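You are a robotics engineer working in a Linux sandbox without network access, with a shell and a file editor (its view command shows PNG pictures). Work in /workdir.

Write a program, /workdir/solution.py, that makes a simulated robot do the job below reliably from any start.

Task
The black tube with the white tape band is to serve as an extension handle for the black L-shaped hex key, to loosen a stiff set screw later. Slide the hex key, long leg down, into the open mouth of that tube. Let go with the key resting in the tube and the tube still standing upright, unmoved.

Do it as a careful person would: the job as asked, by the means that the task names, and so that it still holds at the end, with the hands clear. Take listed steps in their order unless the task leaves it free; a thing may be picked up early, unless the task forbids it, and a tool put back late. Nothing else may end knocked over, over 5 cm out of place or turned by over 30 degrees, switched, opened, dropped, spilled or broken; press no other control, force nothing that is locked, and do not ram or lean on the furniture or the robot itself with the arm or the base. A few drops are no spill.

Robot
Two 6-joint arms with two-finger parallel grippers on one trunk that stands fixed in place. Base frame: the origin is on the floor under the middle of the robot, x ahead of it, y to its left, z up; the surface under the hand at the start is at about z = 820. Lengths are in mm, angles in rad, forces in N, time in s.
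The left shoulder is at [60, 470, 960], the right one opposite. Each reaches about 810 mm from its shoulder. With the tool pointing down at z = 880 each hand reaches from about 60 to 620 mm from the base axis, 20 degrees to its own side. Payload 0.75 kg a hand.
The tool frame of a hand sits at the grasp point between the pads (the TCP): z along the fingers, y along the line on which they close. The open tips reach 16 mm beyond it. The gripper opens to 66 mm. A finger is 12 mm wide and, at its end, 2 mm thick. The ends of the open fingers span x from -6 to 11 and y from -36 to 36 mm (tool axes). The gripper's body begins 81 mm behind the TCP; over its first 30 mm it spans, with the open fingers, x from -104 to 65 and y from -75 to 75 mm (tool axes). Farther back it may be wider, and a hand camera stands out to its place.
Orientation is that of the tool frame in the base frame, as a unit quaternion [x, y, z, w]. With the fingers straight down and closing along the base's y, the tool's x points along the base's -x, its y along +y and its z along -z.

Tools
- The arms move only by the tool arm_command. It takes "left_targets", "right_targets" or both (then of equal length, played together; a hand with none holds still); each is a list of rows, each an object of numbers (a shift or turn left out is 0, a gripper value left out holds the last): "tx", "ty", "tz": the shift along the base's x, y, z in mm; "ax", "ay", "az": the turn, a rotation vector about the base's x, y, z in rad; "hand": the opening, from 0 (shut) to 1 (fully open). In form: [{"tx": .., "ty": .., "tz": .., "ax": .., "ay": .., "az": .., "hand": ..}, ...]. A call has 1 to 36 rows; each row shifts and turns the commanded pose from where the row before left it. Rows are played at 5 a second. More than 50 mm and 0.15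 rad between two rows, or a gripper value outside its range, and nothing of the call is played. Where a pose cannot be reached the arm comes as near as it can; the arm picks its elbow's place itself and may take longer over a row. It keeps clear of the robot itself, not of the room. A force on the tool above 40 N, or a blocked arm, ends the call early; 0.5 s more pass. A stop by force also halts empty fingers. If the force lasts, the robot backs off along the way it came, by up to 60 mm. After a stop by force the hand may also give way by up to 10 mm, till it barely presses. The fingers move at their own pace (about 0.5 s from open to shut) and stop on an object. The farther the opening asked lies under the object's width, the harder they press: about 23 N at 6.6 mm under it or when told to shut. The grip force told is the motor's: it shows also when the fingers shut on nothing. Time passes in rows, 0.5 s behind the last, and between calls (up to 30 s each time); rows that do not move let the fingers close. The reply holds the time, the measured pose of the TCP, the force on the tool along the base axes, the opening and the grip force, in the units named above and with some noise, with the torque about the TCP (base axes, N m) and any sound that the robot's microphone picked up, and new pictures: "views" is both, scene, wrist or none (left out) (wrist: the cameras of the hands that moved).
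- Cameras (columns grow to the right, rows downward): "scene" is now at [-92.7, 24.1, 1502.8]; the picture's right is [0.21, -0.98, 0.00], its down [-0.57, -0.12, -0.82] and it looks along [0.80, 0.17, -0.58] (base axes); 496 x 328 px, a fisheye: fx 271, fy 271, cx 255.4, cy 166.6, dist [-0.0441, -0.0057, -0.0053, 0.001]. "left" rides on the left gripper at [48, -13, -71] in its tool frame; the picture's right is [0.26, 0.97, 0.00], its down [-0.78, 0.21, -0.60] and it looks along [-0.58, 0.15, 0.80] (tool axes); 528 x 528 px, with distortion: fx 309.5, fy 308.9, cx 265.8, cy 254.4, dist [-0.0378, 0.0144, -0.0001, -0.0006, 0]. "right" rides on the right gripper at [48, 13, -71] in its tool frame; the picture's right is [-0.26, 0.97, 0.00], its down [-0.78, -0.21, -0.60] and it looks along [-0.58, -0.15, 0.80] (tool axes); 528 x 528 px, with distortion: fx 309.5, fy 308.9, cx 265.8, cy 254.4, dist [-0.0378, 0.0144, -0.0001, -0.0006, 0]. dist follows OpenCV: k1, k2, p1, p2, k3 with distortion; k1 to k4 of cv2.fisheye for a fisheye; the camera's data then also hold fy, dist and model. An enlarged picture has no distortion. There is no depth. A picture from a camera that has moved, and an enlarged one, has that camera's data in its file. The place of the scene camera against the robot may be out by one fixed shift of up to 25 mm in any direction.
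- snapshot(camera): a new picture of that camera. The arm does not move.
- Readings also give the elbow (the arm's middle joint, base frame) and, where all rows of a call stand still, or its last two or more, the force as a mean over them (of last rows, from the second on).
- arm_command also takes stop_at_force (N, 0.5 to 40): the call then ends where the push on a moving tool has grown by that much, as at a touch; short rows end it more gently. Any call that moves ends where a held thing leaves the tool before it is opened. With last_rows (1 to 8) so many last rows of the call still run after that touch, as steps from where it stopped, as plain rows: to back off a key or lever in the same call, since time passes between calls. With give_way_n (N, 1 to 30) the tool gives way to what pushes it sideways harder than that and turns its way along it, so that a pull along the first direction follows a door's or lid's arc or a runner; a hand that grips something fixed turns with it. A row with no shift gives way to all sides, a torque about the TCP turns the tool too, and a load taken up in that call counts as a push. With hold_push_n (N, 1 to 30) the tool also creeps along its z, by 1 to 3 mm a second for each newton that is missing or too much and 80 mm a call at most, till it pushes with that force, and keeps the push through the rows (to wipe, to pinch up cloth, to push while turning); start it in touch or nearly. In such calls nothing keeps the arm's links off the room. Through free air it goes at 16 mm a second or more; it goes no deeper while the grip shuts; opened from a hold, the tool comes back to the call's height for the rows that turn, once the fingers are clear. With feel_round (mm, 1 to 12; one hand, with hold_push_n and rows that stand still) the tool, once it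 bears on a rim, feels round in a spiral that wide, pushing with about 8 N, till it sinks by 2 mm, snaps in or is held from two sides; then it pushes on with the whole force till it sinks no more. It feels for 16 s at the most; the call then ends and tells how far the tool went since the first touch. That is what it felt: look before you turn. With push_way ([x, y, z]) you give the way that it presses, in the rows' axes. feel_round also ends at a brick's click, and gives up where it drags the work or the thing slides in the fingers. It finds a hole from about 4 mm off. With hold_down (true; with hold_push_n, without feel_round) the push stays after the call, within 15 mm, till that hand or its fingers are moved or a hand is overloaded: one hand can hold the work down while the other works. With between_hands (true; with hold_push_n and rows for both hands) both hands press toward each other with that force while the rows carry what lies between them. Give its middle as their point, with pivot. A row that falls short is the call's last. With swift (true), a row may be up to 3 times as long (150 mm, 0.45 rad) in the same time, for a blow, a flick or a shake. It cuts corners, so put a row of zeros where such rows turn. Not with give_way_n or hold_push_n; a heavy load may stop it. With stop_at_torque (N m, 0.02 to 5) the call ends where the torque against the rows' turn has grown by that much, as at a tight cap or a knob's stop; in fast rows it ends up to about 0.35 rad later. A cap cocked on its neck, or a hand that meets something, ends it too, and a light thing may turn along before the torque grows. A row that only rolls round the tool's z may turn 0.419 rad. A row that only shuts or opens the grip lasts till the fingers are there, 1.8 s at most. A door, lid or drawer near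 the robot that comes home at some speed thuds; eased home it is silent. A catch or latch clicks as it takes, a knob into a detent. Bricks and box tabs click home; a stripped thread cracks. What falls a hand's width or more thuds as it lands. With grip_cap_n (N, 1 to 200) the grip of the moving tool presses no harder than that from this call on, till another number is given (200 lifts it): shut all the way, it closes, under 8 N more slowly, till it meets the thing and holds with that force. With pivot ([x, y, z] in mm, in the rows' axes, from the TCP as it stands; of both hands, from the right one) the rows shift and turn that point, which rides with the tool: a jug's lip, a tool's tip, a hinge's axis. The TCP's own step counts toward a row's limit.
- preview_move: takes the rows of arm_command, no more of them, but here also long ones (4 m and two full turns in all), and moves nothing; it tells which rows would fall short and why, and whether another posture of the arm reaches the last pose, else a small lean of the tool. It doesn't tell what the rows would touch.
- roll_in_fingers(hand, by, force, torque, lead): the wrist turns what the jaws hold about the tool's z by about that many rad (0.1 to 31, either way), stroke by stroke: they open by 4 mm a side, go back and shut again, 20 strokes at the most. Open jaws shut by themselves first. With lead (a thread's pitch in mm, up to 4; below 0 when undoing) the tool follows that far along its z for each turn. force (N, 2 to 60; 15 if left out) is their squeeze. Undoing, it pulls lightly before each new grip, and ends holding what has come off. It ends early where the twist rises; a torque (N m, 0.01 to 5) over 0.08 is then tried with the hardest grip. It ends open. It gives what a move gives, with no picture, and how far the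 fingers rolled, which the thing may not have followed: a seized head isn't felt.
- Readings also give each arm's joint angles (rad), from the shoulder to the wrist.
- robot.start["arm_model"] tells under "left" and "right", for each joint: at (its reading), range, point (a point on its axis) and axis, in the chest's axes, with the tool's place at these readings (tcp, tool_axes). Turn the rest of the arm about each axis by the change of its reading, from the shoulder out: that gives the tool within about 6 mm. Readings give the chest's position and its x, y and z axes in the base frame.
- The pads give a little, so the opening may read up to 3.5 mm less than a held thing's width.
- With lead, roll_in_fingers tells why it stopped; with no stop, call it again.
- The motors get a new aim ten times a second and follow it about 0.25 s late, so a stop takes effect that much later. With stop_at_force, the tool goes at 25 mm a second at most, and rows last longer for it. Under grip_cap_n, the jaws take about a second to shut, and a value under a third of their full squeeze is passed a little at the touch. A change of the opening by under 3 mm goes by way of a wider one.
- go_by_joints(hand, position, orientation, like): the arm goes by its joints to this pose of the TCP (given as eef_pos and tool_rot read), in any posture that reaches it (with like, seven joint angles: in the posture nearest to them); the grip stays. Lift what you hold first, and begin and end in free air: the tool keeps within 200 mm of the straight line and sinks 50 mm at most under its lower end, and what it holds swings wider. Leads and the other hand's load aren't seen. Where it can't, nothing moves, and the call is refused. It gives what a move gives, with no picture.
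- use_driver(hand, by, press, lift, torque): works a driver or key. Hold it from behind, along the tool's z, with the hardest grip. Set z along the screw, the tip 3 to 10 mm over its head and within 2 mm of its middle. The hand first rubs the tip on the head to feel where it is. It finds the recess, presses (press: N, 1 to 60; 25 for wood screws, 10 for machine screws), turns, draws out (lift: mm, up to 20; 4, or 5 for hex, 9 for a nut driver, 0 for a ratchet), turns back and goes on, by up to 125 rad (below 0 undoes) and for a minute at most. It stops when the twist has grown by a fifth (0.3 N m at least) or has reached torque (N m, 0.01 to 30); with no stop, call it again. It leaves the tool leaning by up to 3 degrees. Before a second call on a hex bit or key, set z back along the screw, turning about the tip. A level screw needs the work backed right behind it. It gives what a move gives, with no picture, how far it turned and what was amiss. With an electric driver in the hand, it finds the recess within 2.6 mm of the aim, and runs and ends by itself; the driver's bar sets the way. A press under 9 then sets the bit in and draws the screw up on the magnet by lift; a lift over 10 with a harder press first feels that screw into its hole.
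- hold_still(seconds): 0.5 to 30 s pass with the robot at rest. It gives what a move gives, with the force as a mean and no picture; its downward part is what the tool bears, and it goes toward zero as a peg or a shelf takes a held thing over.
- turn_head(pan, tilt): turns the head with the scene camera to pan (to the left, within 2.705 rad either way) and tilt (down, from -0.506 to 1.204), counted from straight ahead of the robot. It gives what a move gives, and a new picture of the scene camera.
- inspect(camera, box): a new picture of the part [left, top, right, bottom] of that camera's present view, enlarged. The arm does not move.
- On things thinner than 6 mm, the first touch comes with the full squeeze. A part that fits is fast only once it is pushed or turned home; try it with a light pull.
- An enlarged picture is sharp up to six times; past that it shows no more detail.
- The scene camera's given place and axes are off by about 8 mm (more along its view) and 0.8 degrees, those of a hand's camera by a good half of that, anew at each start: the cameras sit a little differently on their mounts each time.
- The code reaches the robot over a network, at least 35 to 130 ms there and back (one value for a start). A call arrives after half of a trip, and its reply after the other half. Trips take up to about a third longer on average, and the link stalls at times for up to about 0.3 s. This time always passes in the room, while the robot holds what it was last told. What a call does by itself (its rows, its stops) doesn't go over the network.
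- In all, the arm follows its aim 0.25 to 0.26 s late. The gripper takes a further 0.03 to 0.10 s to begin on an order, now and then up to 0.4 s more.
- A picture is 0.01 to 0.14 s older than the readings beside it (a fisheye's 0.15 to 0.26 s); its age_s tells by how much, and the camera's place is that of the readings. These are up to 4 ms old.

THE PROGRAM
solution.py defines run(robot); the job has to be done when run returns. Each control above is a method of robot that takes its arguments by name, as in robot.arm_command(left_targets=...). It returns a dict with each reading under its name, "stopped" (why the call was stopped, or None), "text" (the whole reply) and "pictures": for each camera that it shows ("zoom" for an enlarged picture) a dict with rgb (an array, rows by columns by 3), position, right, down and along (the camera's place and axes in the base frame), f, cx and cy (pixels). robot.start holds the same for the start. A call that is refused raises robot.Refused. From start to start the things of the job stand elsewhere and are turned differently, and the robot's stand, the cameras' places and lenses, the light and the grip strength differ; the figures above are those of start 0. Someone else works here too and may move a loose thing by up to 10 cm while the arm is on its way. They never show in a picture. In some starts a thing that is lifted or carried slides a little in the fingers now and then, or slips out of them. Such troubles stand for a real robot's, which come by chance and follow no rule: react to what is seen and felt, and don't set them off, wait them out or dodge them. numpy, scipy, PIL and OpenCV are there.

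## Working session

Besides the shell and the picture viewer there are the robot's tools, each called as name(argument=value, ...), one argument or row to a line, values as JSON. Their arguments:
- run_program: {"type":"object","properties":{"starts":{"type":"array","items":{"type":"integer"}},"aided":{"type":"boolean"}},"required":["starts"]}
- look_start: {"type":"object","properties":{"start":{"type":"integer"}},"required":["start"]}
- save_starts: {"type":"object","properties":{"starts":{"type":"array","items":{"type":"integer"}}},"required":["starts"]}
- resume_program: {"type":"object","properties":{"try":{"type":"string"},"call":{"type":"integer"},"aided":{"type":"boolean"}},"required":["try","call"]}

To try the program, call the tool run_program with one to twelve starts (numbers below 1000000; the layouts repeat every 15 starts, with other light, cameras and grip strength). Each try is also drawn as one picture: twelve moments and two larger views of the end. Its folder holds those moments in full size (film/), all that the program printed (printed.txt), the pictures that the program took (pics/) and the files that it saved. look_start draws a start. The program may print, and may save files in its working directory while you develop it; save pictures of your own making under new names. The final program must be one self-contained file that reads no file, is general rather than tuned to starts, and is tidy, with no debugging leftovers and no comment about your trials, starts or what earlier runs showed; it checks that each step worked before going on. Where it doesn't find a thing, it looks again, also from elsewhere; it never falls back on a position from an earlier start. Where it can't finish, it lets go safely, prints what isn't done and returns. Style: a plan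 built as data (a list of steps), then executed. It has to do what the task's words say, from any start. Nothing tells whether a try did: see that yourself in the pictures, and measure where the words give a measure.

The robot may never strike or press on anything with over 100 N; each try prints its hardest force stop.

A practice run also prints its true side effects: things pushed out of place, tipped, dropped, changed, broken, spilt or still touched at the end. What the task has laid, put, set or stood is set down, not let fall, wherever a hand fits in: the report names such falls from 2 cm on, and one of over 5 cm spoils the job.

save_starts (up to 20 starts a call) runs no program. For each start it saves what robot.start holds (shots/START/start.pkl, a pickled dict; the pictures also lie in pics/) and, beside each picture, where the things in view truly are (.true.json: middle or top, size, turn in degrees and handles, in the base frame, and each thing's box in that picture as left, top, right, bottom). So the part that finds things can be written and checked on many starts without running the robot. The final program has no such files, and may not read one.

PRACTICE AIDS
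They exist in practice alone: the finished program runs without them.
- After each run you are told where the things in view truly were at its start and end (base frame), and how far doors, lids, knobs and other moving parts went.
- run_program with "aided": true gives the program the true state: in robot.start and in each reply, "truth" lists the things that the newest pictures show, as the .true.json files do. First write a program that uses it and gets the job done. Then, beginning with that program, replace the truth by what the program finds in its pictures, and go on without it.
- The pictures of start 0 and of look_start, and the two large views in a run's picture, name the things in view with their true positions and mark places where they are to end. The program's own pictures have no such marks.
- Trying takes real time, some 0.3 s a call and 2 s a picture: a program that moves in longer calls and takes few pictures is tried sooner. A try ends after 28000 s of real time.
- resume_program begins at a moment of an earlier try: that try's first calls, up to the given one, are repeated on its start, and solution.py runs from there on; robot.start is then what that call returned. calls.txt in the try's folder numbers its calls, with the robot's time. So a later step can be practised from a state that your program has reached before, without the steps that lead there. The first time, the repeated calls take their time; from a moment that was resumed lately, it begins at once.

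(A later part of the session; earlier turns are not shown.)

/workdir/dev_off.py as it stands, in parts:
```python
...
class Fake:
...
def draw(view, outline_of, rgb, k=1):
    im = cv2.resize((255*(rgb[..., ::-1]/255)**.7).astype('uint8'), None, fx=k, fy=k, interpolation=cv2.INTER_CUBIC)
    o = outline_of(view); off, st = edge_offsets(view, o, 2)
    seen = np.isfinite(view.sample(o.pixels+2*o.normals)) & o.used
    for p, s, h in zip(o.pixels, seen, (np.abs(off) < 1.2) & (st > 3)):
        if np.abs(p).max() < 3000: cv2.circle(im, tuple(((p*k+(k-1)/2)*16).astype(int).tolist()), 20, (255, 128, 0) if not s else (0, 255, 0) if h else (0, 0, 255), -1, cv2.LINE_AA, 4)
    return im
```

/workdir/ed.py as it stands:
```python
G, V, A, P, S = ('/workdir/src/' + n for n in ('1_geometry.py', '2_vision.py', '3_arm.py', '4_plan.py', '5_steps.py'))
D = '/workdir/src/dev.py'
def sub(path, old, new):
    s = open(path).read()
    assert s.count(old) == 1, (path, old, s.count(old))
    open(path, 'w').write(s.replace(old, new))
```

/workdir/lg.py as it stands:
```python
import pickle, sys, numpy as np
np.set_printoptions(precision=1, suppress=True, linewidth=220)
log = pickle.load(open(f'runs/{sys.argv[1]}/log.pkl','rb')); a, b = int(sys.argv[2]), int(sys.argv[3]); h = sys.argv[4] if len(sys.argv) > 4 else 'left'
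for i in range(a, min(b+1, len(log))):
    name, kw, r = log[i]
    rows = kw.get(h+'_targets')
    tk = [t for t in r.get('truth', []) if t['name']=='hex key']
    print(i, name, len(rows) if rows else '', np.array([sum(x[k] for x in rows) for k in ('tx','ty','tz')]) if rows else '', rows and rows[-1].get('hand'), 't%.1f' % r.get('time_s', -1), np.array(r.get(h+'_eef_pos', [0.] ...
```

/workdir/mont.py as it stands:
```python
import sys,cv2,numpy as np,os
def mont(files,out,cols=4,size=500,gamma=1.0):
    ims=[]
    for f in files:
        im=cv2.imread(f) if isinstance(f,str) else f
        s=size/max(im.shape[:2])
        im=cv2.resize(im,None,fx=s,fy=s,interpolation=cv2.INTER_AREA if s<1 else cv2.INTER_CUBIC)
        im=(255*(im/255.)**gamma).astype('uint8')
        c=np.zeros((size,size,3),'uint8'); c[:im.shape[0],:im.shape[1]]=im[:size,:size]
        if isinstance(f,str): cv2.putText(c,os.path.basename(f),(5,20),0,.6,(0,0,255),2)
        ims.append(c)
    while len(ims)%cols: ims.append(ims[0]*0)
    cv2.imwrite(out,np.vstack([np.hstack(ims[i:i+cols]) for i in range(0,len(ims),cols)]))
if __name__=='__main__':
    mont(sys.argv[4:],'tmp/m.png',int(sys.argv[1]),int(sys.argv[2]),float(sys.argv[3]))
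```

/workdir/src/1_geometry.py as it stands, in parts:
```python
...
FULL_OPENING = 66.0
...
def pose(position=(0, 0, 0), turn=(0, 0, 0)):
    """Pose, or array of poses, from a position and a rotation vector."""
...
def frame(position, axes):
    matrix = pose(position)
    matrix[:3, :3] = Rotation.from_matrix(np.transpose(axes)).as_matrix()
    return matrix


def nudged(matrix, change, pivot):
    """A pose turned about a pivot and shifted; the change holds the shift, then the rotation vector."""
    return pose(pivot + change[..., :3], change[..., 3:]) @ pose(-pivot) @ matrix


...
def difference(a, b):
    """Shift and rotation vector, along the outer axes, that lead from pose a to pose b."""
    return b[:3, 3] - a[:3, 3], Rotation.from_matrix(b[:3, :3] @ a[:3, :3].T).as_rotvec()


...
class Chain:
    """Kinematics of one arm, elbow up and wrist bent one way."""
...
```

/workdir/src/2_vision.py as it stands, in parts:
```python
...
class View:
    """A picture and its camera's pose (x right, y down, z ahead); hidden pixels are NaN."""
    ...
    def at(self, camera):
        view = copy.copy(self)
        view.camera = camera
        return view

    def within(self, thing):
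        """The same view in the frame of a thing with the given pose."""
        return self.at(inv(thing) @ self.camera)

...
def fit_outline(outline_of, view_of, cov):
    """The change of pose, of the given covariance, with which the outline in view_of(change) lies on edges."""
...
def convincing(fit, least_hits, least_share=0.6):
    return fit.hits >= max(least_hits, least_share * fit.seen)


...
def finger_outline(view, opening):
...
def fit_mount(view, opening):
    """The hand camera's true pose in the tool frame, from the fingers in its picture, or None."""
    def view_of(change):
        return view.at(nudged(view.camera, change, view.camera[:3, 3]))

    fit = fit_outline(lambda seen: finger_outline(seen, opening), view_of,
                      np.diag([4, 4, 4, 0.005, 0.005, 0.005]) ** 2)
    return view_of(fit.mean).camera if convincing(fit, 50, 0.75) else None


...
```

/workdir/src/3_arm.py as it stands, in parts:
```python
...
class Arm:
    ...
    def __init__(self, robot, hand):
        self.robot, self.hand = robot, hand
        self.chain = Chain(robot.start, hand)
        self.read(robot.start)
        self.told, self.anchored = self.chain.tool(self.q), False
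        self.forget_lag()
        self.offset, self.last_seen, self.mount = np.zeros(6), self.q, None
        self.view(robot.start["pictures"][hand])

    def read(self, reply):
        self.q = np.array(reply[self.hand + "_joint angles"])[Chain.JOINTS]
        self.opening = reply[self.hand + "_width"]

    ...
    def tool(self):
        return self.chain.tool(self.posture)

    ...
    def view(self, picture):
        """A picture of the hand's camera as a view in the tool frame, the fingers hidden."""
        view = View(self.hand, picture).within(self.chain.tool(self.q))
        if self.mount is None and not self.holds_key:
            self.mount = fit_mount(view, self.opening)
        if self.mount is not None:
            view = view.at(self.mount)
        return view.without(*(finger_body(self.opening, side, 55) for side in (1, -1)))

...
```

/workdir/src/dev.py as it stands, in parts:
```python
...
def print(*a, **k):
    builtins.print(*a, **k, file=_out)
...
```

```bash
cd /workdir && head -60 runs/019_start23/out.txt | cut -c1-170; python lg.py 019_start23 12 47; echo; grep -E "Setback|watch|touch" runs/019_start20/out.txt | cut -c1-170
```

```text
1 t2 STEP free the hands
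5 t11 STEP find the tube and the key
7 found key [503.4 172.9 822.5] tube [309.6 -31.5] true [514.0, 182.0, 822.0] [322.0, -21.0, 896.0]
7 t11 STEP hover over the key
11 hover left direct head hand [503. 179.] tube [309. -24.] true [514.0, 182.0] [322.0, -21.0]
11 t17 STEP close in on the key
20 take err [-1.  -0.6  6.6] off [ 0.6  1.2  0.2  3.  -0.7  1.6]
20 t26 STEP take the key
Setback at 'take the key': the bench is not where it was seen.
25 t32 STEP free the hands
27 t38 STEP find the tube and the key
29 found key [503.6 179.3 822.2] tube [310.9 -23.1] true [514.0, 182.0, 822.0] [322.0, -21.0, 896.0]
29 t38 STEP hover over the key
33 hover left direct head hand [504. 180.] tube [311. -22.] true [514.0, 182.0] [322.0, -21.0]
33 t44 STEP close in on the key
41 take err [-0.6  0.4  7.7] off [ 0.8  1.4 -0.1  1.9 -1.3  2.7]
41 t52 STEP take the key
Setback at 'take the key': the bench is not where it was seen.
46 t58 STEP free the hands
48 t65 STEP find the tube and the key
50 found key [507.6 179.2 822.2] tube [314.8 -22.6] true [514.0, 182.0, 822.0] [322.0, -21.0, 896.0]
50 t65 STEP hover over the key
54 hover left direct head hand [508. 179.] tube [315. -23.] true [514.0, 182.0] [322.0, -21.0]
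54 t71 STEP close in on the key
62 take err [-0.1  0.3  8.4] off [ 0.9  1.6 -0.3  1.6 -1.4  3. ]
62 t79 STEP take the key
66 touch [-1.   2.4  6.1]
Setback at 'take the key': the fingers missed the key.
69 t87 STEP free the hands
71 t93 STEP find the tube and the key
73 found key [508.7 178.6 822.2] tube [315.9 -22.9] true [514.0, 182.0, 822.0] [322.0, -21.0, 896.0]
73 t93 STEP hover over the key
77 hover left direct head hand [509. 178.] tube [316. -23.] true [514.0, 182.0] [322.0, -21.0]
77 t100 STEP close in on the key
85 take err [ 1.1 -0.7  8.8] off [ 0.9  1.7 -0.6  1.5 -1.4  3.1]
85 t108 STEP take the key
Setback at 'take the key': the bench is not where it was seen.
90 t114 STEP free the hands
92 t120 STEP find the tube and the key
94 found key [509.3 177.8 822.1] tube [316.5 -23.5] true [514.0, 182.0, 822.0] [322.0, -21.0, 896.0]
94 t120 STEP hover over the key
98 hover left direct head hand [510. 178.] tube [316. -24.] true [514.0, 182.0] [322.0, -21.0]
98 t127 STEP close in on the key
106 take err [-0.8  0.4  8.1] off [ 1.   1.9 -0.8  1.5 -1.3  3.1]
106 t134 STEP take the key
Setback at 'take the key': the bench is not where it was seen.
111 t140 STEP free the hands
113 t147 STEP find the tube and the key
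115 found key [510.2 177.  822.2] tube [317.3 -24.2] true [514.0, 182.0, 822.0] [322.0, -21.0, 896.0]
115 t147 STEP hover over the key
119 hover left direct head hand [510. 177.] tube [317. -24.] true [514.0, 182.0] [322.0, -21.0]
119 t153 STEP close in on the key
127 take err [0.5 0.3 7.8] off [ 1.   2.  -1.1  1.5 -1.2  3.1]
127 t161 STEP take the key
Setback at 'take the key': the bench is not where it was seen.
132 t167 STEP free the hands
134 t173 STEP find the tube and the key
136 found key [510.7 176.5 822.2] tube [317.7 -24.5] true [514.0, 182.0, 822.0] [322.0, -21.0, 896.0]
136 t173 STEP hover over the key
140 hover left direct head hand [511. 176.] tube [317. -25.] true [514.0, 182.0] [322.0, -21.0]
12 arm_command 7 [  10.2   20.2 -107.6] None t20.3 [465.9 178.9 902.2] F [ 2.6 -2.2  6.7] w 65.9 0.1 ([514.0, 182.0, 822.0], None, 0) [] 
13 arm_command 2 [0. 0. 0.] 0.2727272727272727 t21.7 [466.5 180.  900.1] F [-6.   4.5  1.1] w 18.3 0.0 ([514.0, 182.0, 822.0], None, 0) [] 
14 inspect   None t-1.0 [0.] F [0.] w None None ([514.0, 182.0, 822.0], None, 0) [] 
15 snapshot   None t-1.0 [0.] F [0.] w None None ([514.0, 182.0, 822.0], None, 0) [] 
16 arm_command 4 [ -3.7  -3.7 -27.7] None t23.5 [463.1 177.6 874.6] F [ 2.8 -0.7  5.7] w 18.3 0.0 ([514.0, 182.0, 822.0], None, 0) [] 
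17 snapshot   None t-1.0 [0.] F [0.] w None None ([514.0, 182.0, 822.0], None, 0) [] 
18 arm_command 3 [  2.6   2.7 -19. ] None t25.0 [464.1 179.1 855.7] F [ 2.4 -3.3  5.2] w 18.3 0.0 ([514.0, 182.0, 822.0], None, 0) [] 
19 arm_command 2 [ 3.4 -1.4  4. ] None t26.0 [465.1 178.9 854.9] F [-15.3  10.2   0.1] w 18.3 0.1 ([514.0, 182.0, 822.0], None, 0) [] 
20 snapshot   None t-1.0 [0.] F [0.] w None None ([514.0, 182.0, 822.0], None, 0) [] 
21 arm_command 4 [ -1.8   2.4 -13.9] None t27.6 [466.6 180.9 845.5] F [ 2.9 -2.9  4.8] w 18.3 0.1 ([514.0, 182.0, 822.0], None, 0) [] 
22 arm_command 2 [-1.5 -2.2 -2. ] None t28.6 [466.5 180.9 842.8] F [ 2.  -1.1  5.7] w 18.3 0.0 ([514.0, 182.0, 822.0], None, 0) [] 
23 arm_command 2 [ 0.  -0.1 -2. ] None t29.6 [466.6 180.8 840.8] F [ 1.6 -0.6  6.3] w 18.3 0.1 ([514.0, 182.0, 822.0], None, 0) [] 
24 arm_command 2 [ 1.6 -1.2  6.5] None t30.6 [466.2 180.4 840.6] F [-3.   3.6  1.2] w 18.3 0.0 ([514.0, 182.0, 822.0], None, 0) [] 
25 arm_command 2 [ -0.5   2.5 -10.5] None t31.6 [466.3 180.3 835.6] F [-1.1  1.   4.5] w 18.3 0.0 ([514.0, 182.0, 822.0], None, 0) [] 
26 arm_command 7 [ 2.5 -1.  79.6] None t33.7 [466.9 180.8 893.2] F [-0.5  1.  -8.1] w 18.3 0.0 ([514.0, 182.0, 822.0], None, 0) [] 
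27 arm_command 19 [-220.2  286.2  164.5] None t38.1 [ 253.3  465.  1081.4] F [ 9.4 -1.6  5.4] w 18.3 0.0 ([514.0, 182.0, 822.0], None, 0) [] 
28 inspect   None t-1.0 [0.] F [0.] w None None ([514.0, 182.0, 822.0], None, 0) [] 
29 inspect   None t-1.0 [0.] F [0.] w None None ([514.0, 182.0, 822.0], None, 0) [] 
30 arm_command 18 [ 215.9 -285.2  -68. ] None t44.1 [ 464.8  184.7 1008.8] F [-14.5  12.4  -4.7] w 18.3 0.1 ([514.0, 182.0, 822.0], None, 0) [] 
31 snapshot   None t-1.0 [0.] F [0.] w None None ([514.0, 182.0, 822.0], None, 0) [] 
32 inspect   None t-1.0 [0.] F [0.] w None None ([514.0, 182.0, 822.0], None, 0) [] 
33 inspect   None t-1.0 [0.] F [0.] w None None ([514.0, 182.0, 822.0], None, 0) [] 
34 arm_command 7 [  -2.2   -3.2 -108.6] None t47.7 [465.3 179.6 905.9] F [ 3.1 -1.5  5.1] w 18.3 0.1 ([514.0, 182.0, 822.0], None, 0) [] 
35 arm_command 2 [0. 0. 0.] 0.2727272727272727 t48.8 [465.2 179.7 904.9] F [ 4.2 -2.1  6. ] w 18.3 0.1 ([514.0, 182.0, 822.0], None, 0) [] 
36 inspect   None t-1.0 [0.] F [0.] w None None ([514.0, 182.0, 822.0], None, 0) [] 
37 snapshot   None t-1.0 [0.] F [0.] w None None ([514.0, 182.0, 822.0], None, 0) [] 
38 arm_command 4 [  2.9   3.2 -28. ] None t50.6 [465.8 180.2 878.5] F [ 2.8 -2.9  4.9] w 18.3 0.0 ([514.0, 182.0, 822.0], None, 0) [] 
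39 snapshot   None t-1.0 [0.] F [0.] w None None ([514.0, 182.0, 822.0], None, 0) [] 
40 arm_command 4 [  0.5   0.1 -21.8] None t52.3 [466.4 180.8 855.6] F [ 1.9 -3.3  5.6] w 18.3 0.0 ([514.0, 182.0, 822.0], None, 0) [] 
41 snapshot   None t-1.0 [0.] F [0.] w None None ([514.0, 182.0, 822.0], None, 0) [] 
42 arm_command 4 [ -0.2  -0.8 -10.7] None t54.0 [466.8 180.5 844.6] F [ 3.5 -2.8  5.2] w 18.3 0.1 ([514.0, 182.0, 822.0], None, 0) [] 
43 arm_command 2 [ 4.3 -3.1  4.1] None t55.0 [469.2 178.8 844.8] F [-15.9  11.3   0.1] w 18.3 0.0 ([514.0, 182.0, 822.0], None, 0) [] 
44 arm_command 3 [-2.4  1.7  2. ] None t56.2 [467.6 180.  841.5] F [10.1 -7.3  1.7] w 18.3 0.1 ([514.0, 182.0, 822.0], None, 0) [] 
45 arm_command 2 [-0.8  0.6 -7. ] None t57.2 [466.  181.1 836.7] F [ 9.1 -5.   3. ] w 18.3 0.1 ([514.0, 182.0, 822.0], None, 0) [] 
46 arm_command 2 [ 3.4 -2.5 -1. ] None t58.2 [468.6 179.4 838.1] F [-14.5  10.6  -0.3] w 18.3 0.1 ([514.0, 182.0, 822.0], None, 0) [] 
47 arm_command 8 [ 0.3  1.3 70.1] None t60.5 [467.5 180.7 888.7] F [-1.1 -0.9 -7.5] w 18.3 0.0 ([514.0, 182.0, 822.0], None, 0) [] 

22 touch [ 0.1  0.4 -1.4]
27 t34 watch - hyp 0/2 0.98 (92 87) w4.4 grip [-77.   28.6  15.1] roll -0.8 piv -48.0 e-t [-1.6 -0.5  1. ] tilt 1 0
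30 t37 watch - hyp 0/2 0.99 (91 85) w4.4 grip [-76.9  28.6  14.8] roll -0.6 piv -61.1 e-t [-0.7 -2.2  0.9] tilt 0 0
50 touch [-0.   0.3  0.1]
55 t64 watch - hyp 0/2 1.00 (70 65) w4.2 grip [ 3.   0.1 14.2] roll 0.8 piv 0.1 e-t [-1.4 -1.4 -1.7] tilt 1 0
58 t69 watch T hyp 0/2 0.93 (131 127) w4.2 grip [ 3.1  0.1 13.6] roll -0.1 piv 0.4 e-t [-0.9 -0.5 -0.7] tilt 89 89
61 t74 watch - hyp 1/2 0.96 (50 129) w4.2 grip [ 2.7  0.1 13.6] roll 4.6 piv 1.1 e-t [ 0.3  0.8 -4.2] tilt 86 94
64 t76 watch - hyp 0/2 0.94 (133 131) w4.2 grip [ 2.8  0.1 13.6] roll 4.8 piv 1.4 e-t [ 1.3  1.5 -4.5] tilt 90 90
67 t78 watch - hyp 0/2 0.95 (96 90) w4.2 grip [ 2.8  0.1 13.7] roll 4.7 piv 2.0 e-t [ 1.5  1.  -4.7] tilt 90 90
70 t80 watch T hyp 0/2 0.88 (48 45) w4.2 grip [ 3.  -0.  13.3] roll 4.4 piv 3.2 e-t [0.1 0.  1.6] tilt 90 90
73 t82 watch T hyp 0/2 1.00 (10 5) w4.2 grip [ 3.  -0.  13.3] roll 4.4 piv 3.2 e-t [-1.1  0.1  0.2] tilt 90 90
```

```bash
cd /workdir && python mont.py 3 520 1.0 runs/019_start23/sees/009_left.jpg runs/019_start23/sees/010_left.jpg runs/019_start23/sees/015_left.jpg runs/019_start23/sees/017_left.jpg runs/019_start23/sees/019_left.jpg runs/019_start23/sees/011_head.jpg; ls runs/019_start23/sees | head -14
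```

```text
007_head.jpg
010_head.jpg
010_left.jpg
011_head.jpg
011_left.jpg
014_head.jpg
015_left.jpg
017_left.jpg
020_left.jpg
029_head.jpg
032_head.jpg
032_left.jpg
033_head.jpg
033_left.jpg[ WARN:0@0.009] global loadsave.cpp:275 findDecoder imread_('runs/019_start23/sees/009_left.jpg'): can't open/read file: check file path/integrity
Traceback (most recent call last):
  File "/workdir/mont.py", line 15, in <module>
    mont(sys.argv[4:],'tmp/m.png',int(sys.argv[1]),int(sys.argv[2]),float(sys.argv[3]))
    ~~~~^^^^^^^^^^^^^^^^^^^^^^^^^^^^^^^^^^^^^^^^^^^^^^^^^^^^^^^^^^^^^^^^^^^^^^^^^^^^^^^
  File "/workdir/mont.py", line 6, in mont
    s=size/max(im.shape[:2])
               ^^^^^^^^
AttributeError: 'NoneType' object has no attribute 'shape'
```

View /workdir/tmp/m.png

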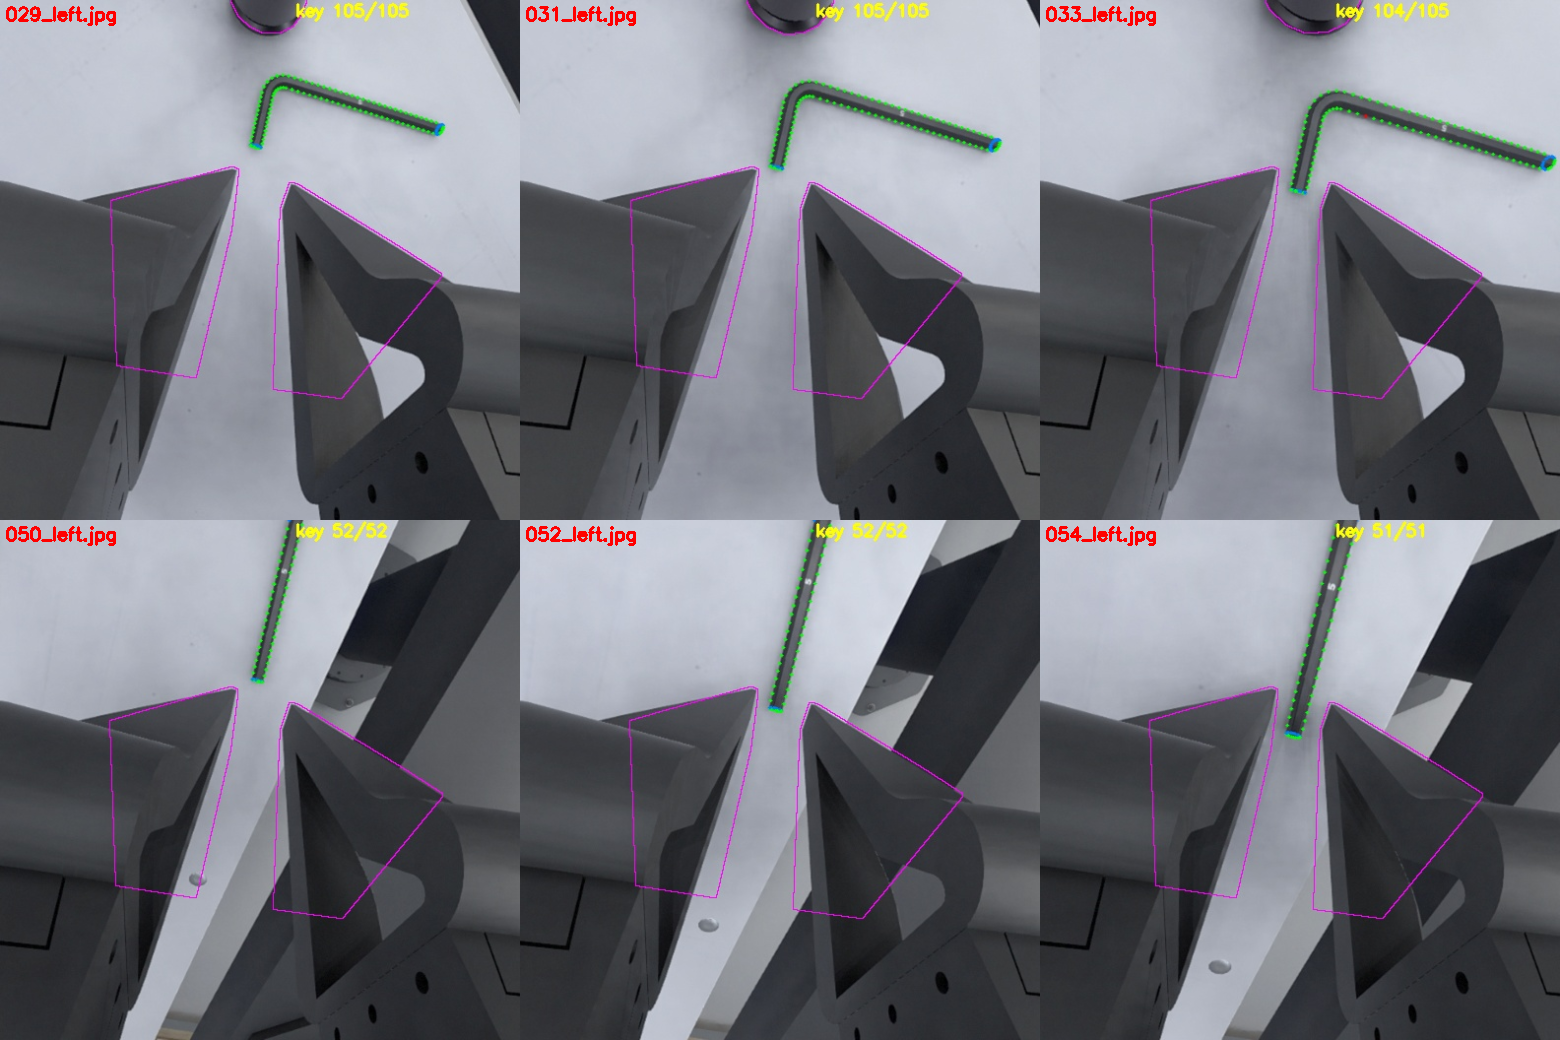

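```bash
cd /workdir && d=runs/019_start23/sees; python mont.py 3 520 1.0 $d/010_left.jpg $d/011_left.jpg $d/015_left.jpg $d/017_left.jpg $d/020_left.jpg $d/011_head.jpg
```

```text
(no output)
```

View /workdir/tmp/m.png

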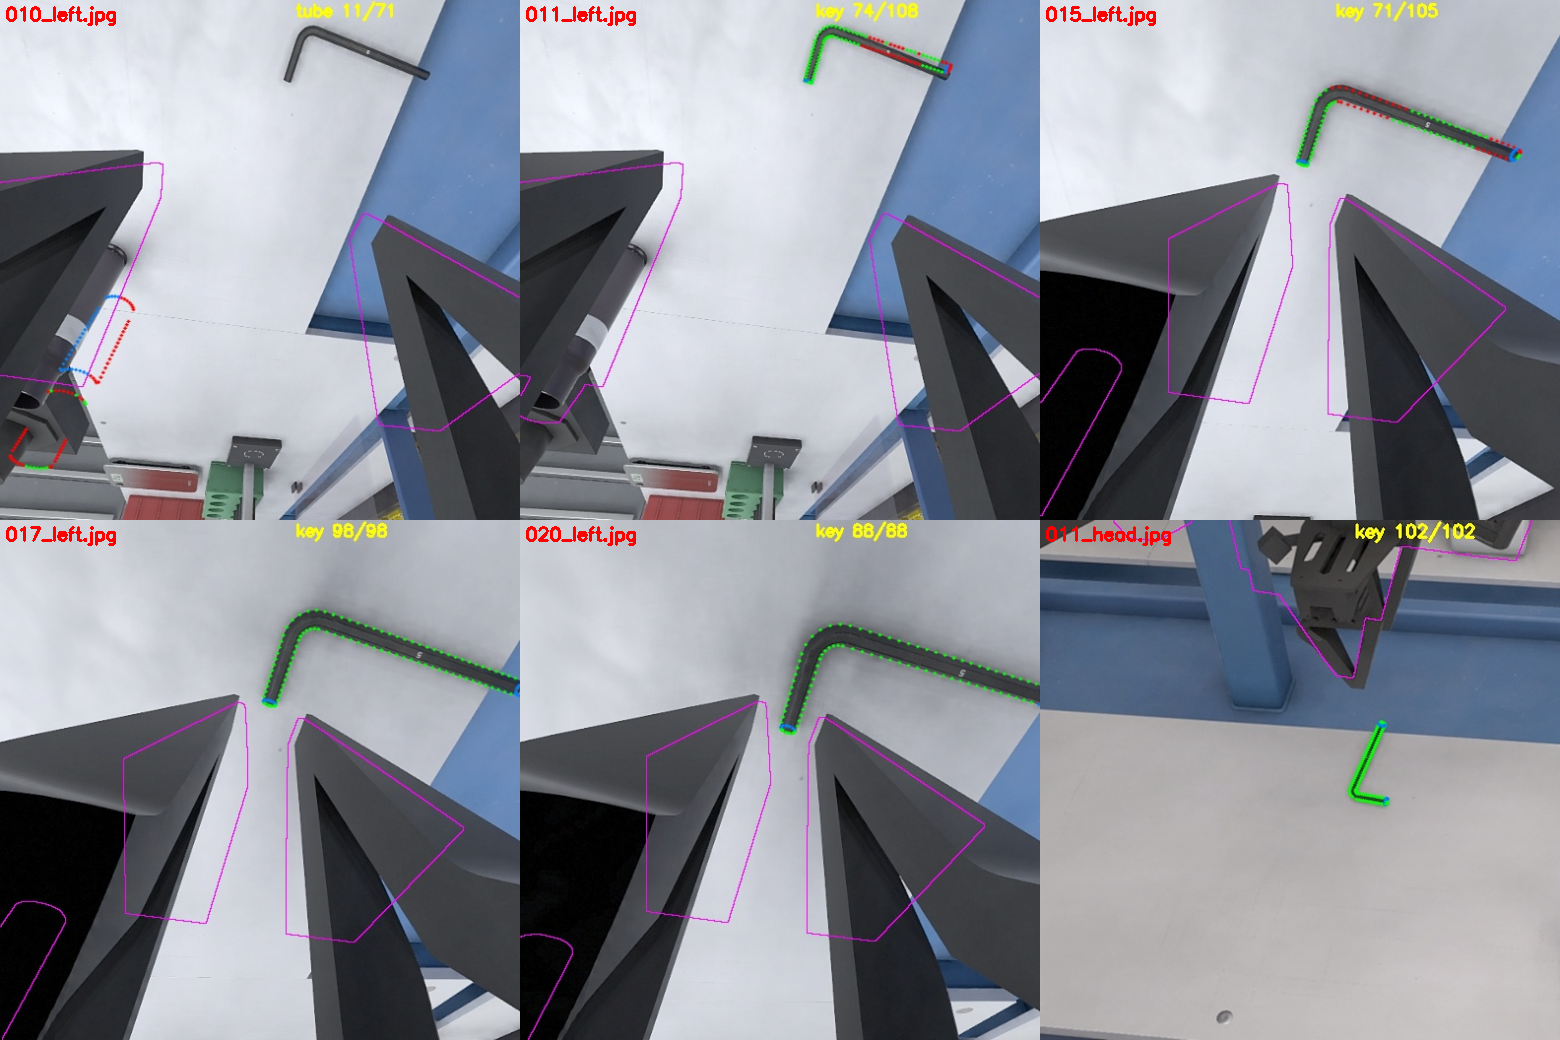

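save_starts(
  starts=[23,20,100,101,102,103,104,105,106,107,108,109,110,111,112,113,114,115,116,117],
)

```text
shots/23: start.pkl, pics/000_scene.true.json, pics/000_right.true.json, pics/000_left.true.json
shots/20: start.pkl, pics/000_scene.true.json, pics/000_right.true.json, pics/000_left.true.json
shots/100: start.pkl, pics/000_scene.true.json, pics/000_right.true.json, pics/000_left.true.json
shots/101: start.pkl, pics/000_scene.true.json, pics/000_right.true.json, pics/000_left.true.json
shots/102: start.pkl, pics/000_scene.true.json, pics/000_right.true.json, pics/000_left.true.json
shots/103: start.pkl, pics/000_scene.true.json, pics/000_right.true.json, pics/000_left.true.json
shots/104: start.pkl, pics/000_scene.true.json, pics/000_right.true.json, pics/000_left.true.json
shots/105: start.pkl, pics/000_scene.true.json, pics/000_right.true.json, pics/000_left.true.json
shots/106: start.pkl, pics/000_scene.true.json, pics/000_right.true.json, pics/000_left.true.json
shots/107: start.pkl, pics/000_scene.true.json, pics/000_right.true.json, pics/000_left.true.json
shots/108: start.pkl, pics/000_scene.true.json, pics/000_right.true.json, pics/000_left.true.json
shots/109: start.pkl, pics/000_scene.true.json, pics/000_right.true.json, pics/000_left.true.json
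shots/110: start.pkl, pics/000_scene.true.json, pics/000_right.true.json, pics/000_left.true.json
shots/111: start.pkl, pics/000_scene.true.json, pics/000_right.true.json, pics/000_left.true.json
shots/112: start.pkl, pics/000_scene.true.json, pics/000_right.true.json, pics/000_left.true.json
shots/113: start.pkl, pics/000_scene.true.json, pics/000_right.true.json, pics/000_left.true.json
shots/114: start.pkl, pics/000_scene.true.json, pics/000_right.true.json, pics/000_left.true.json
shots/115: start.pkl, pics/000_scene.true.json, pics/000_right.true.json, pics/000_left.true.json
shots/116: start.pkl, pics/000_scene.true.json, pics/000_right.true.json, pics/000_left.true.json
shots/117: start.pkl, pics/000_scene.true.json, pics/000_right.true.json, pics/000_left.true.json
```

save_starts(
  starts=[118,119,120,121,122,123,124,125,126,127,128,129,130,131,132,133,134,135,136,137],
)

```text
shots/118: start.pkl, pics/000_scene.true.json, pics/000_right.true.json, pics/000_left.true.json
shots/119: start.pkl, pics/000_scene.true.json, pics/000_right.true.json, pics/000_left.true.json
shots/120: start.pkl, pics/000_scene.true.json, pics/000_right.true.json, pics/000_left.true.json
shots/121: start.pkl, pics/000_scene.true.json, pics/000_right.true.json, pics/000_left.true.json
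shots/122: start.pkl, pics/000_scene.true.json, pics/000_right.true.json, pics/000_left.true.json
shots/123: start.pkl, pics/000_scene.true.json, pics/000_right.true.json, pics/000_left.true.json
shots/124: start.pkl, pics/000_scene.true.json, pics/000_right.true.json, pics/000_left.true.json
shots/125: start.pkl, pics/000_scene.true.json, pics/000_right.true.json, pics/000_left.true.json
shots/126: start.pkl, pics/000_scene.true.json, pics/000_right.true.json, pics/000_left.true.json
shots/127: start.pkl, pics/000_scene.true.json, pics/000_right.true.json, pics/000_left.true.json
shots/128: start.pkl, pics/000_scene.true.json, pics/000_right.true.json, pics/000_left.true.json
shots/129: start.pkl, pics/000_scene.true.json, pics/000_right.true.json, pics/000_left.true.json
shots/130: start.pkl, pics/000_scene.true.json, pics/000_right.true.json, pics/000_left.true.json
shots/131: start.pkl, pics/000_scene.true.json, pics/000_right.true.json, pics/000_left.true.json
shots/132: start.pkl, pics/000_scene.true.json, pics/000_right.true.json, pics/000_left.true.json
shots/133: start.pkl, pics/000_scene.true.json, pics/000_right.true.json, pics/000_left.true.json
shots/134: start.pkl, pics/000_scene.true.json, pics/000_right.true.json, pics/000_left.true.json
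shots/135: start.pkl, pics/000_scene.true.json, pics/000_right.true.json, pics/000_left.true.json
shots/136: start.pkl, pics/000_scene.true.json, pics/000_right.true.json, pics/000_left.true.json
shots/137: start.pkl, pics/000_scene.true.json, pics/000_right.true.json, pics/000_left.true.json
```

save_starts(
  starts=[138,139,140,141,142,143,144,145,146,147,148,149,150,151,152,153,154,155,156,157],
)

```text
shots/138: start.pkl, pics/000_scene.true.json, pics/000_right.true.json, pics/000_left.true.json
shots/139: start.pkl, pics/000_scene.true.json, pics/000_right.true.json, pics/000_left.true.json
shots/140: start.pkl, pics/000_scene.true.json, pics/000_right.true.json, pics/000_left.true.json
shots/141: start.pkl, pics/000_scene.true.json, pics/000_right.true.json, pics/000_left.true.json
shots/142: start.pkl, pics/000_scene.true.json, pics/000_right.true.json, pics/000_left.true.json
shots/143: start.pkl, pics/000_scene.true.json, pics/000_right.true.json, pics/000_left.true.json
shots/144: start.pkl, pics/000_scene.true.json, pics/000_right.true.json, pics/000_left.true.json
shots/145: start.pkl, pics/000_scene.true.json, pics/000_right.true.json, pics/000_left.true.json
shots/146: start.pkl, pics/000_scene.true.json, pics/000_right.true.json, pics/000_left.true.json
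shots/147: start.pkl, pics/000_scene.true.json, pics/000_right.true.json, pics/000_left.true.json
shots/148: start.pkl, pics/000_scene.true.json, pics/000_right.true.json, pics/000_left.true.json
shots/149: start.pkl, pics/000_scene.true.json, pics/000_right.true.json, pics/000_left.true.json
shots/150: start.pkl, pics/000_scene.true.json, pics/000_right.true.json, pics/000_left.true.json
shots/151: start.pkl, pics/000_scene.true.json, pics/000_right.true.json, pics/000_left.true.json
shots/152: start.pkl, pics/000_scene.true.json, pics/000_right.true.json, pics/000_left.true.json
shots/153: start.pkl, pics/000_scene.true.json, pics/000_right.true.json, pics/000_left.true.json
shots/154: start.pkl, pics/000_scene.true.json, pics/000_right.true.json, pics/000_left.true.json
shots/155: start.pkl, pics/000_scene.true.json, pics/000_right.true.json, pics/000_left.true.json
shots/156: start.pkl, pics/000_scene.true.json, pics/000_right.true.json, pics/000_left.true.json
shots/157: start.pkl, pics/000_scene.true.json, pics/000_right.true.json, pics/000_left.true.json
```

```bash
cd /workdir && cat o6.py
```

```text
exec(open('dev_off.py').read())
dbg = lambda *a: None
ims = []
for n in range(20):
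  for h in ('left', 'right'):
    rb = Fake(n); a = Arm(rb, h); pic = rb.start['pictures'][h]
    view = View(h, pic).within(a.chain.tool(a.q))
    vo = lambda c: view.at(nudged(view.camera, c, view.camera[:3, 3]))
    fit = fit_outline(lambda s: finger_outline(s, a.opening), vo, np.diag([4, 4, 4, .005, .005, .005])**2)
    print(n, h[0], fit.mean[:3].round(1), fit.hits, fit.seen, end=' | ')
    if n in (12, 17) and h == 'right': ims.append(draw(vo(fit.mean), lambda s: finger_outline(s, a.opening), pic['rgb']))
  print()
cv2.imwrite('tmp/m.png', np.hstack(ims))
```

```bash
cd /workdir && cat > o6.py <<'EOF'
exec(open('dev_off.py').read())
import os
np.set_printoptions(precision=1, suppress=True, linewidth=200)
dbg = lambda *a: None
ims = []; means = []; sig = float(sys.argv[1])
for n in sorted(map(int, os.listdir('shots'))):
  for h in ('left', 'right'):
    rb = Fake(n); ch = Chain(rb.start, h); q = np.array(rb.start[h+'_joint angles'])[Chain.JOINTS]; w = rb.start[h+'_width']; pic = rb.start['pictures'][h]
    view = View(h, pic).within(ch.tool(q))
    vo = lambda c: view.at(nudged(view.camera, c, view.camera[:3, 3]))
    fit = fit_outline(lambda s: finger_outline(s, w), vo, np.diag([sig, sig, sig, .005, .005, .005])**2)
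    ok = convincing(fit, 50, .75)
    if ok: means.append(np.r_[fit.mean[:3] @ view.camera[:3,:3], 1e3*fit.mean[3:] @ view.camera[:3,:3], fit.hits/fit.seen*100, pic['f']])
    if not ok or fit.hits < .85*fit.seen:
        print(n, h[0], fit.mean[:3] @ view.camera[:3,:3], fit.hits, fit.seen, 'f', pic['f'], '' if ok else 'FAIL')
        if not ok: ims.append(draw(vo(fit.mean), lambda s: finger_outline(s, w), pic['rgb']))
means = np.array(means); print(len(means), means.mean(0), means.std(0), means.min(0), means.max(0), sep='\n')
if ims:
    ims = ims[:6]
    while len(ims) % 3: ims.append(ims[0]*0)
    cv2.imwrite('tmp/m.png', np.vstack([np.hstack(ims[i:i+3]) for i in range(0, len(ims), 3)]))
EOF
python o6.py 4
```

```text
8 r [ 1.  -4.  -1.6] 70 84 f 309.5 
13 l [0.6 1.6 2.8] 69 84 f 309.5 
17 r [ 0.6 -0.6  2.2] 52 84 f 309.5 FAIL
23 l [1.4 2.9 9.6] 50 84 f 309.5 FAIL
102 r [-2.7  1.6 -6.3] 70 84 f 309.5 
108 r [-1.8 -0.7 -5.5] 71 84 f 309.5 
118 l [-0.2  3.2 -2.7] 71 84 f 309.5 
119 r [  1.6   1.8 -12.2] 70 84 f 309.5 
122 r [0.4 3.7 3.2] 64 84 f 309.5 
128 l [ 3.2 -2.5  1.6] 64 84 f 309.5 
148 l [-1.   1.9  2.5] 58 84 f 309.5 FAIL
149 r [-4.4 -2.2  1.2] 50 84 f 309.5 FAIL
152 r [ 0.7 -0.7  0.5] 71 84 f 309.5 
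156
[  0.2   0.4   0.6   0.4   0.2  -0.3  97.9 309.5]
[2.5 2.8 5.1 2.1 2.3 6.1 4.9 0. ]
[ -6.2  -9.3 -15.3  -4.3  -4.4 -17.5  76.2 309.5]
[  7.    8.   12.9   5.2   5.   15.  100.  309.5]
```

View /workdir/tmp/m.png

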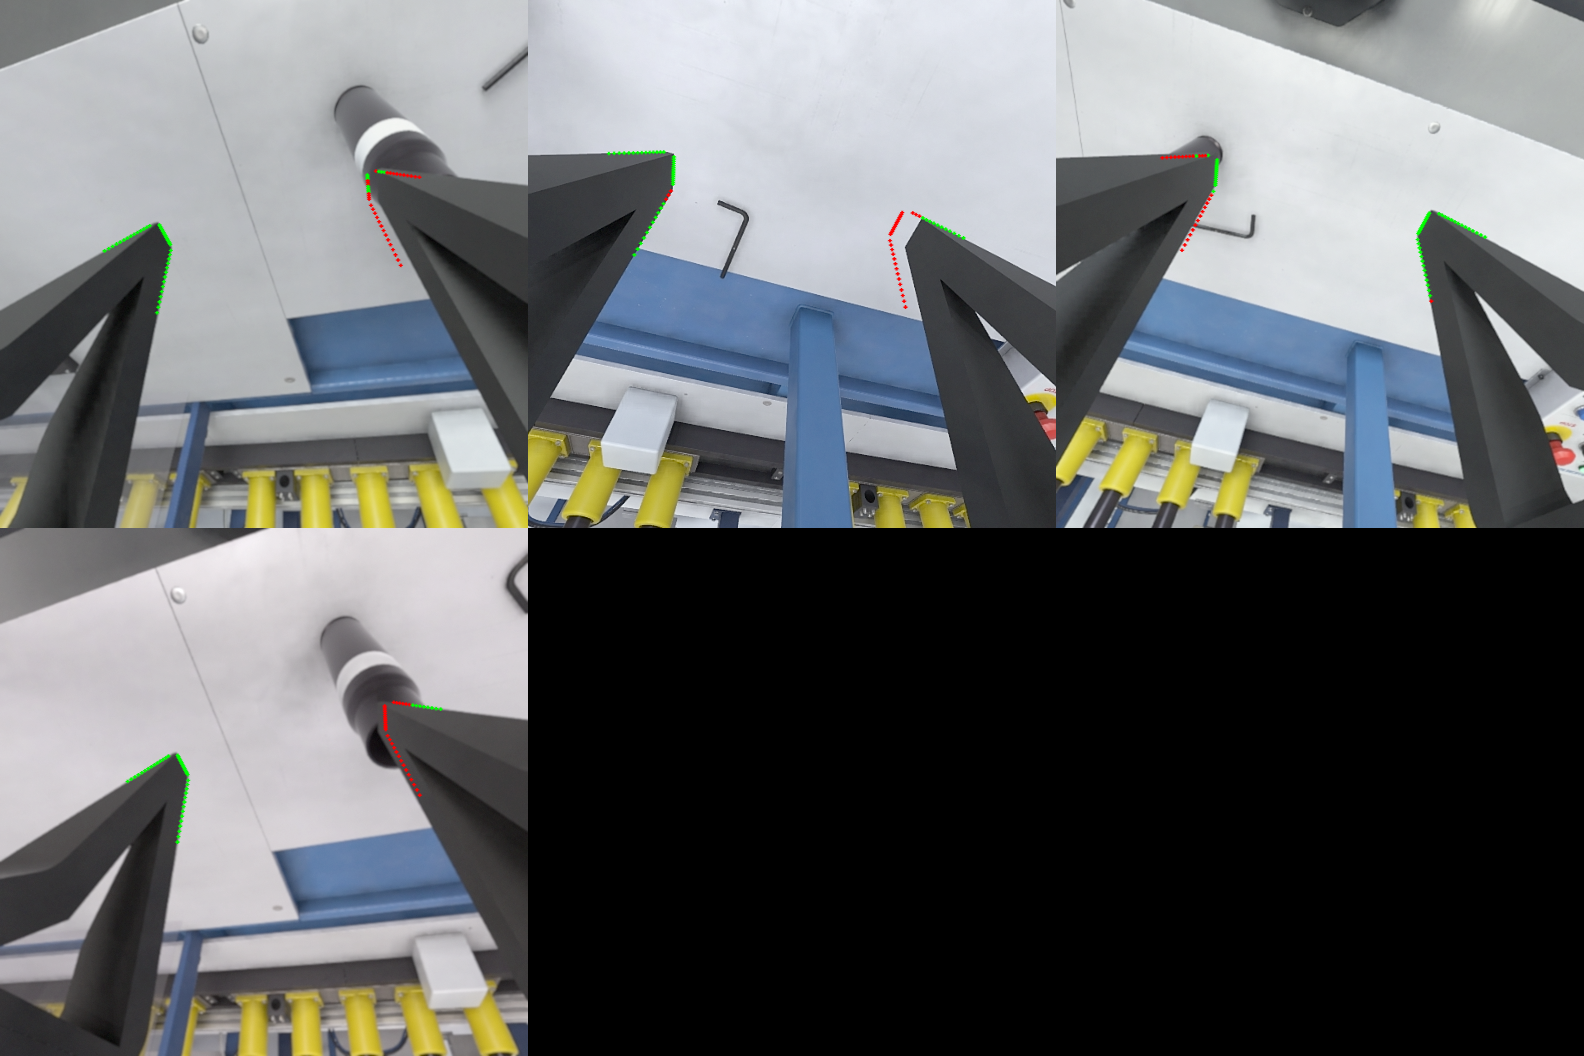

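```bash
cd /workdir && python - <<'EOF'
from ed import *
sub(V, '''    """The hand camera's true pose in the tool frame, from the fingers in its picture, or None."""
    def view_of(change):
        return view.at(nudged(view.camera, change, view.camera[:3, 3]))

    fit = fit_outline(lambda seen: finger_outline(seen, opening), view_of,
                      np.diag([4, 4, 4, 0.005, 0.005, 0.005]) ** 2)
    return view_of(fit.mean).camera if convincing(fit, 50, 0.75) else None
''', '''    """The fit of the fingers in a hand camera's picture, and that camera's true pose in the tool frame."""
    def trial(ahead):
        def view_of(change):
            return view.at(view.camera @ pose(change[:3] + ahead * Z, change[3:]))

        fit = fit_outline(lambda seen: finger_outline(seen, opening), view_of,
                          np.diag([3.5, 3.5, 4, 0.005, 0.005, 0.005]) ** 2)
        return fit, view_of(fit.mean).camera

    return max(map(trial, (0, -8, 8, -16, 16)), key=lambda result: result[0].score)
''')
sub(A, '''        if self.mount is None and not self.holds_key:
            self.mount = fit_mount(view, self.opening)
''', '''        if self.opening > FULL_OPENING - 5 or self.mount is None and not self.holds_key:
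            fit, mount = fit_mount(view, self.opening)
            if convincing(fit, self.mount_hits + 1, 0.75):
                self.mount, self.mount_hits = mount, fit.hits
''')
sub(A, '''        self.offset, self.last_seen, self.mount = np.zeros(6), self.q, None
''', '''        self.offset, self.last_seen = np.zeros(6), self.q
        self.mount, self.mount_hits = None, 50
''')
EOF
cat > o6.py <<'EOF'
exec(open('dev_off.py').read())
import os
np.set_printoptions(precision=1, suppress=True, linewidth=200)
dbg = lambda *a: None
ims = []; means = []; t0 = time.time()
for n in sorted(map(int, os.listdir('shots'))):
  for h in ('left', 'right'):
    rb = Fake(n); ch = Chain(rb.start, h); q = np.array(rb.start[h+'_joint angles'])[Chain.JOINTS]; w = rb.start[h+'_width']; pic = rb.start['pictures'][h]
    view = View(h, pic).within(ch.tool(q))
    fit, cam = fit_mount(view, w)
    ok = convincing(fit, 50, .75); d = np.r_[difference(np.eye(4), inv(view.camera) @ cam)]*[1,1,1,1e3,1e3,1e3]
    if ok: means.append(np.r_[d, fit.hits/fit.seen*100])
    if not ok or fit.hits < .9*fit.seen or n == 23:
        print(n, h[0], d, fit.hits, fit.seen, '' if ok else 'FAIL')
        ims.append(draw(view.at(cam), lambda s: finger_outline(s, w), pic['rgb'])[100:360])
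means = np.array(means); print(len(means), means.mean(0), means.std(0), means.min(0), means.max(0), sep='\n'); print((time.time()-t0)/160)
if ims:
    ims = ims[:15]
    while len(ims) % 3: ims.append(ims[0]*0)
    cv2.imwrite('tmp/m.png', np.vstack([np.hstack(ims[i:i+3]) for i in range(0, len(ims), 3)]))
EOF
python o6.py
```

```text
8 r [ 1.  -4.  -1.6  1.8  2.9  3.3] 70 84 
13 l [ 0.6  1.6  2.8 -0.1 -1.6 -9.8] 69 84 
15 r [ 4.3  4.2 -5.6 -1.7  2.7 -3.4] 72 84 
17 r [-0.8 -1.   6.1 -0.2  1.7  2. ] 61 84 FAIL
23 l [ -0.8   0.1  16.4   0.2  -0.9 -13.2] 84 84 
23 r [ 3.4  2.   6.3 -2.7  4.   4. ] 84 84 
102 r [-2.7  1.6 -6.3 -1.1  0.2 -1.9] 70 84 
103 l [-6.2 -1.9  5.6  0.8 -4.  -3.1] 72 84 
108 r [-1.8 -0.7 -5.5  2.3  0.4  8.8] 71 84 
114 r [ 3.8  0.9  5.3 -0.4  1.6 10.2] 72 84 
118 l [-0.2  3.2 -2.7  0.5 -0.9 -8.4] 71 84 
119 r [  1.5   1.8 -12.2   0.1   2.2   0.5] 70 84 
122 r [ 0.4  3.6  3.2 -1.1  2.3  5.2] 64 84 
128 l [ 3.9 -3.3  4.   0.7  0.3  7.6] 75 84 
135 r [-2.3 -3.9  9.2  1.9  0.8  4.7] 73 84 
148 l [-1.   1.9  2.5 -1.7 -1.3 -4.3] 58 84 FAIL
149 r [-4.3 -2.1  1.1  0.6 -1.3  2.8] 50 84 FAIL
152 r [ 0.7 -0.7  0.5  1.4  2.1  1.7] 71 84 
157
[ 0.2  0.4  0.7  0.4  0.2 -0.4 98. ]
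[2.5 2.8 5.3 2.1 2.3 6.2 4.6]
[ -6.2  -9.3 -15.4  -4.6  -4.6 -17.4  76.2]
[  7.    7.9  16.4   5.6   4.9  15.  100. ]
0.3764723837375641
```

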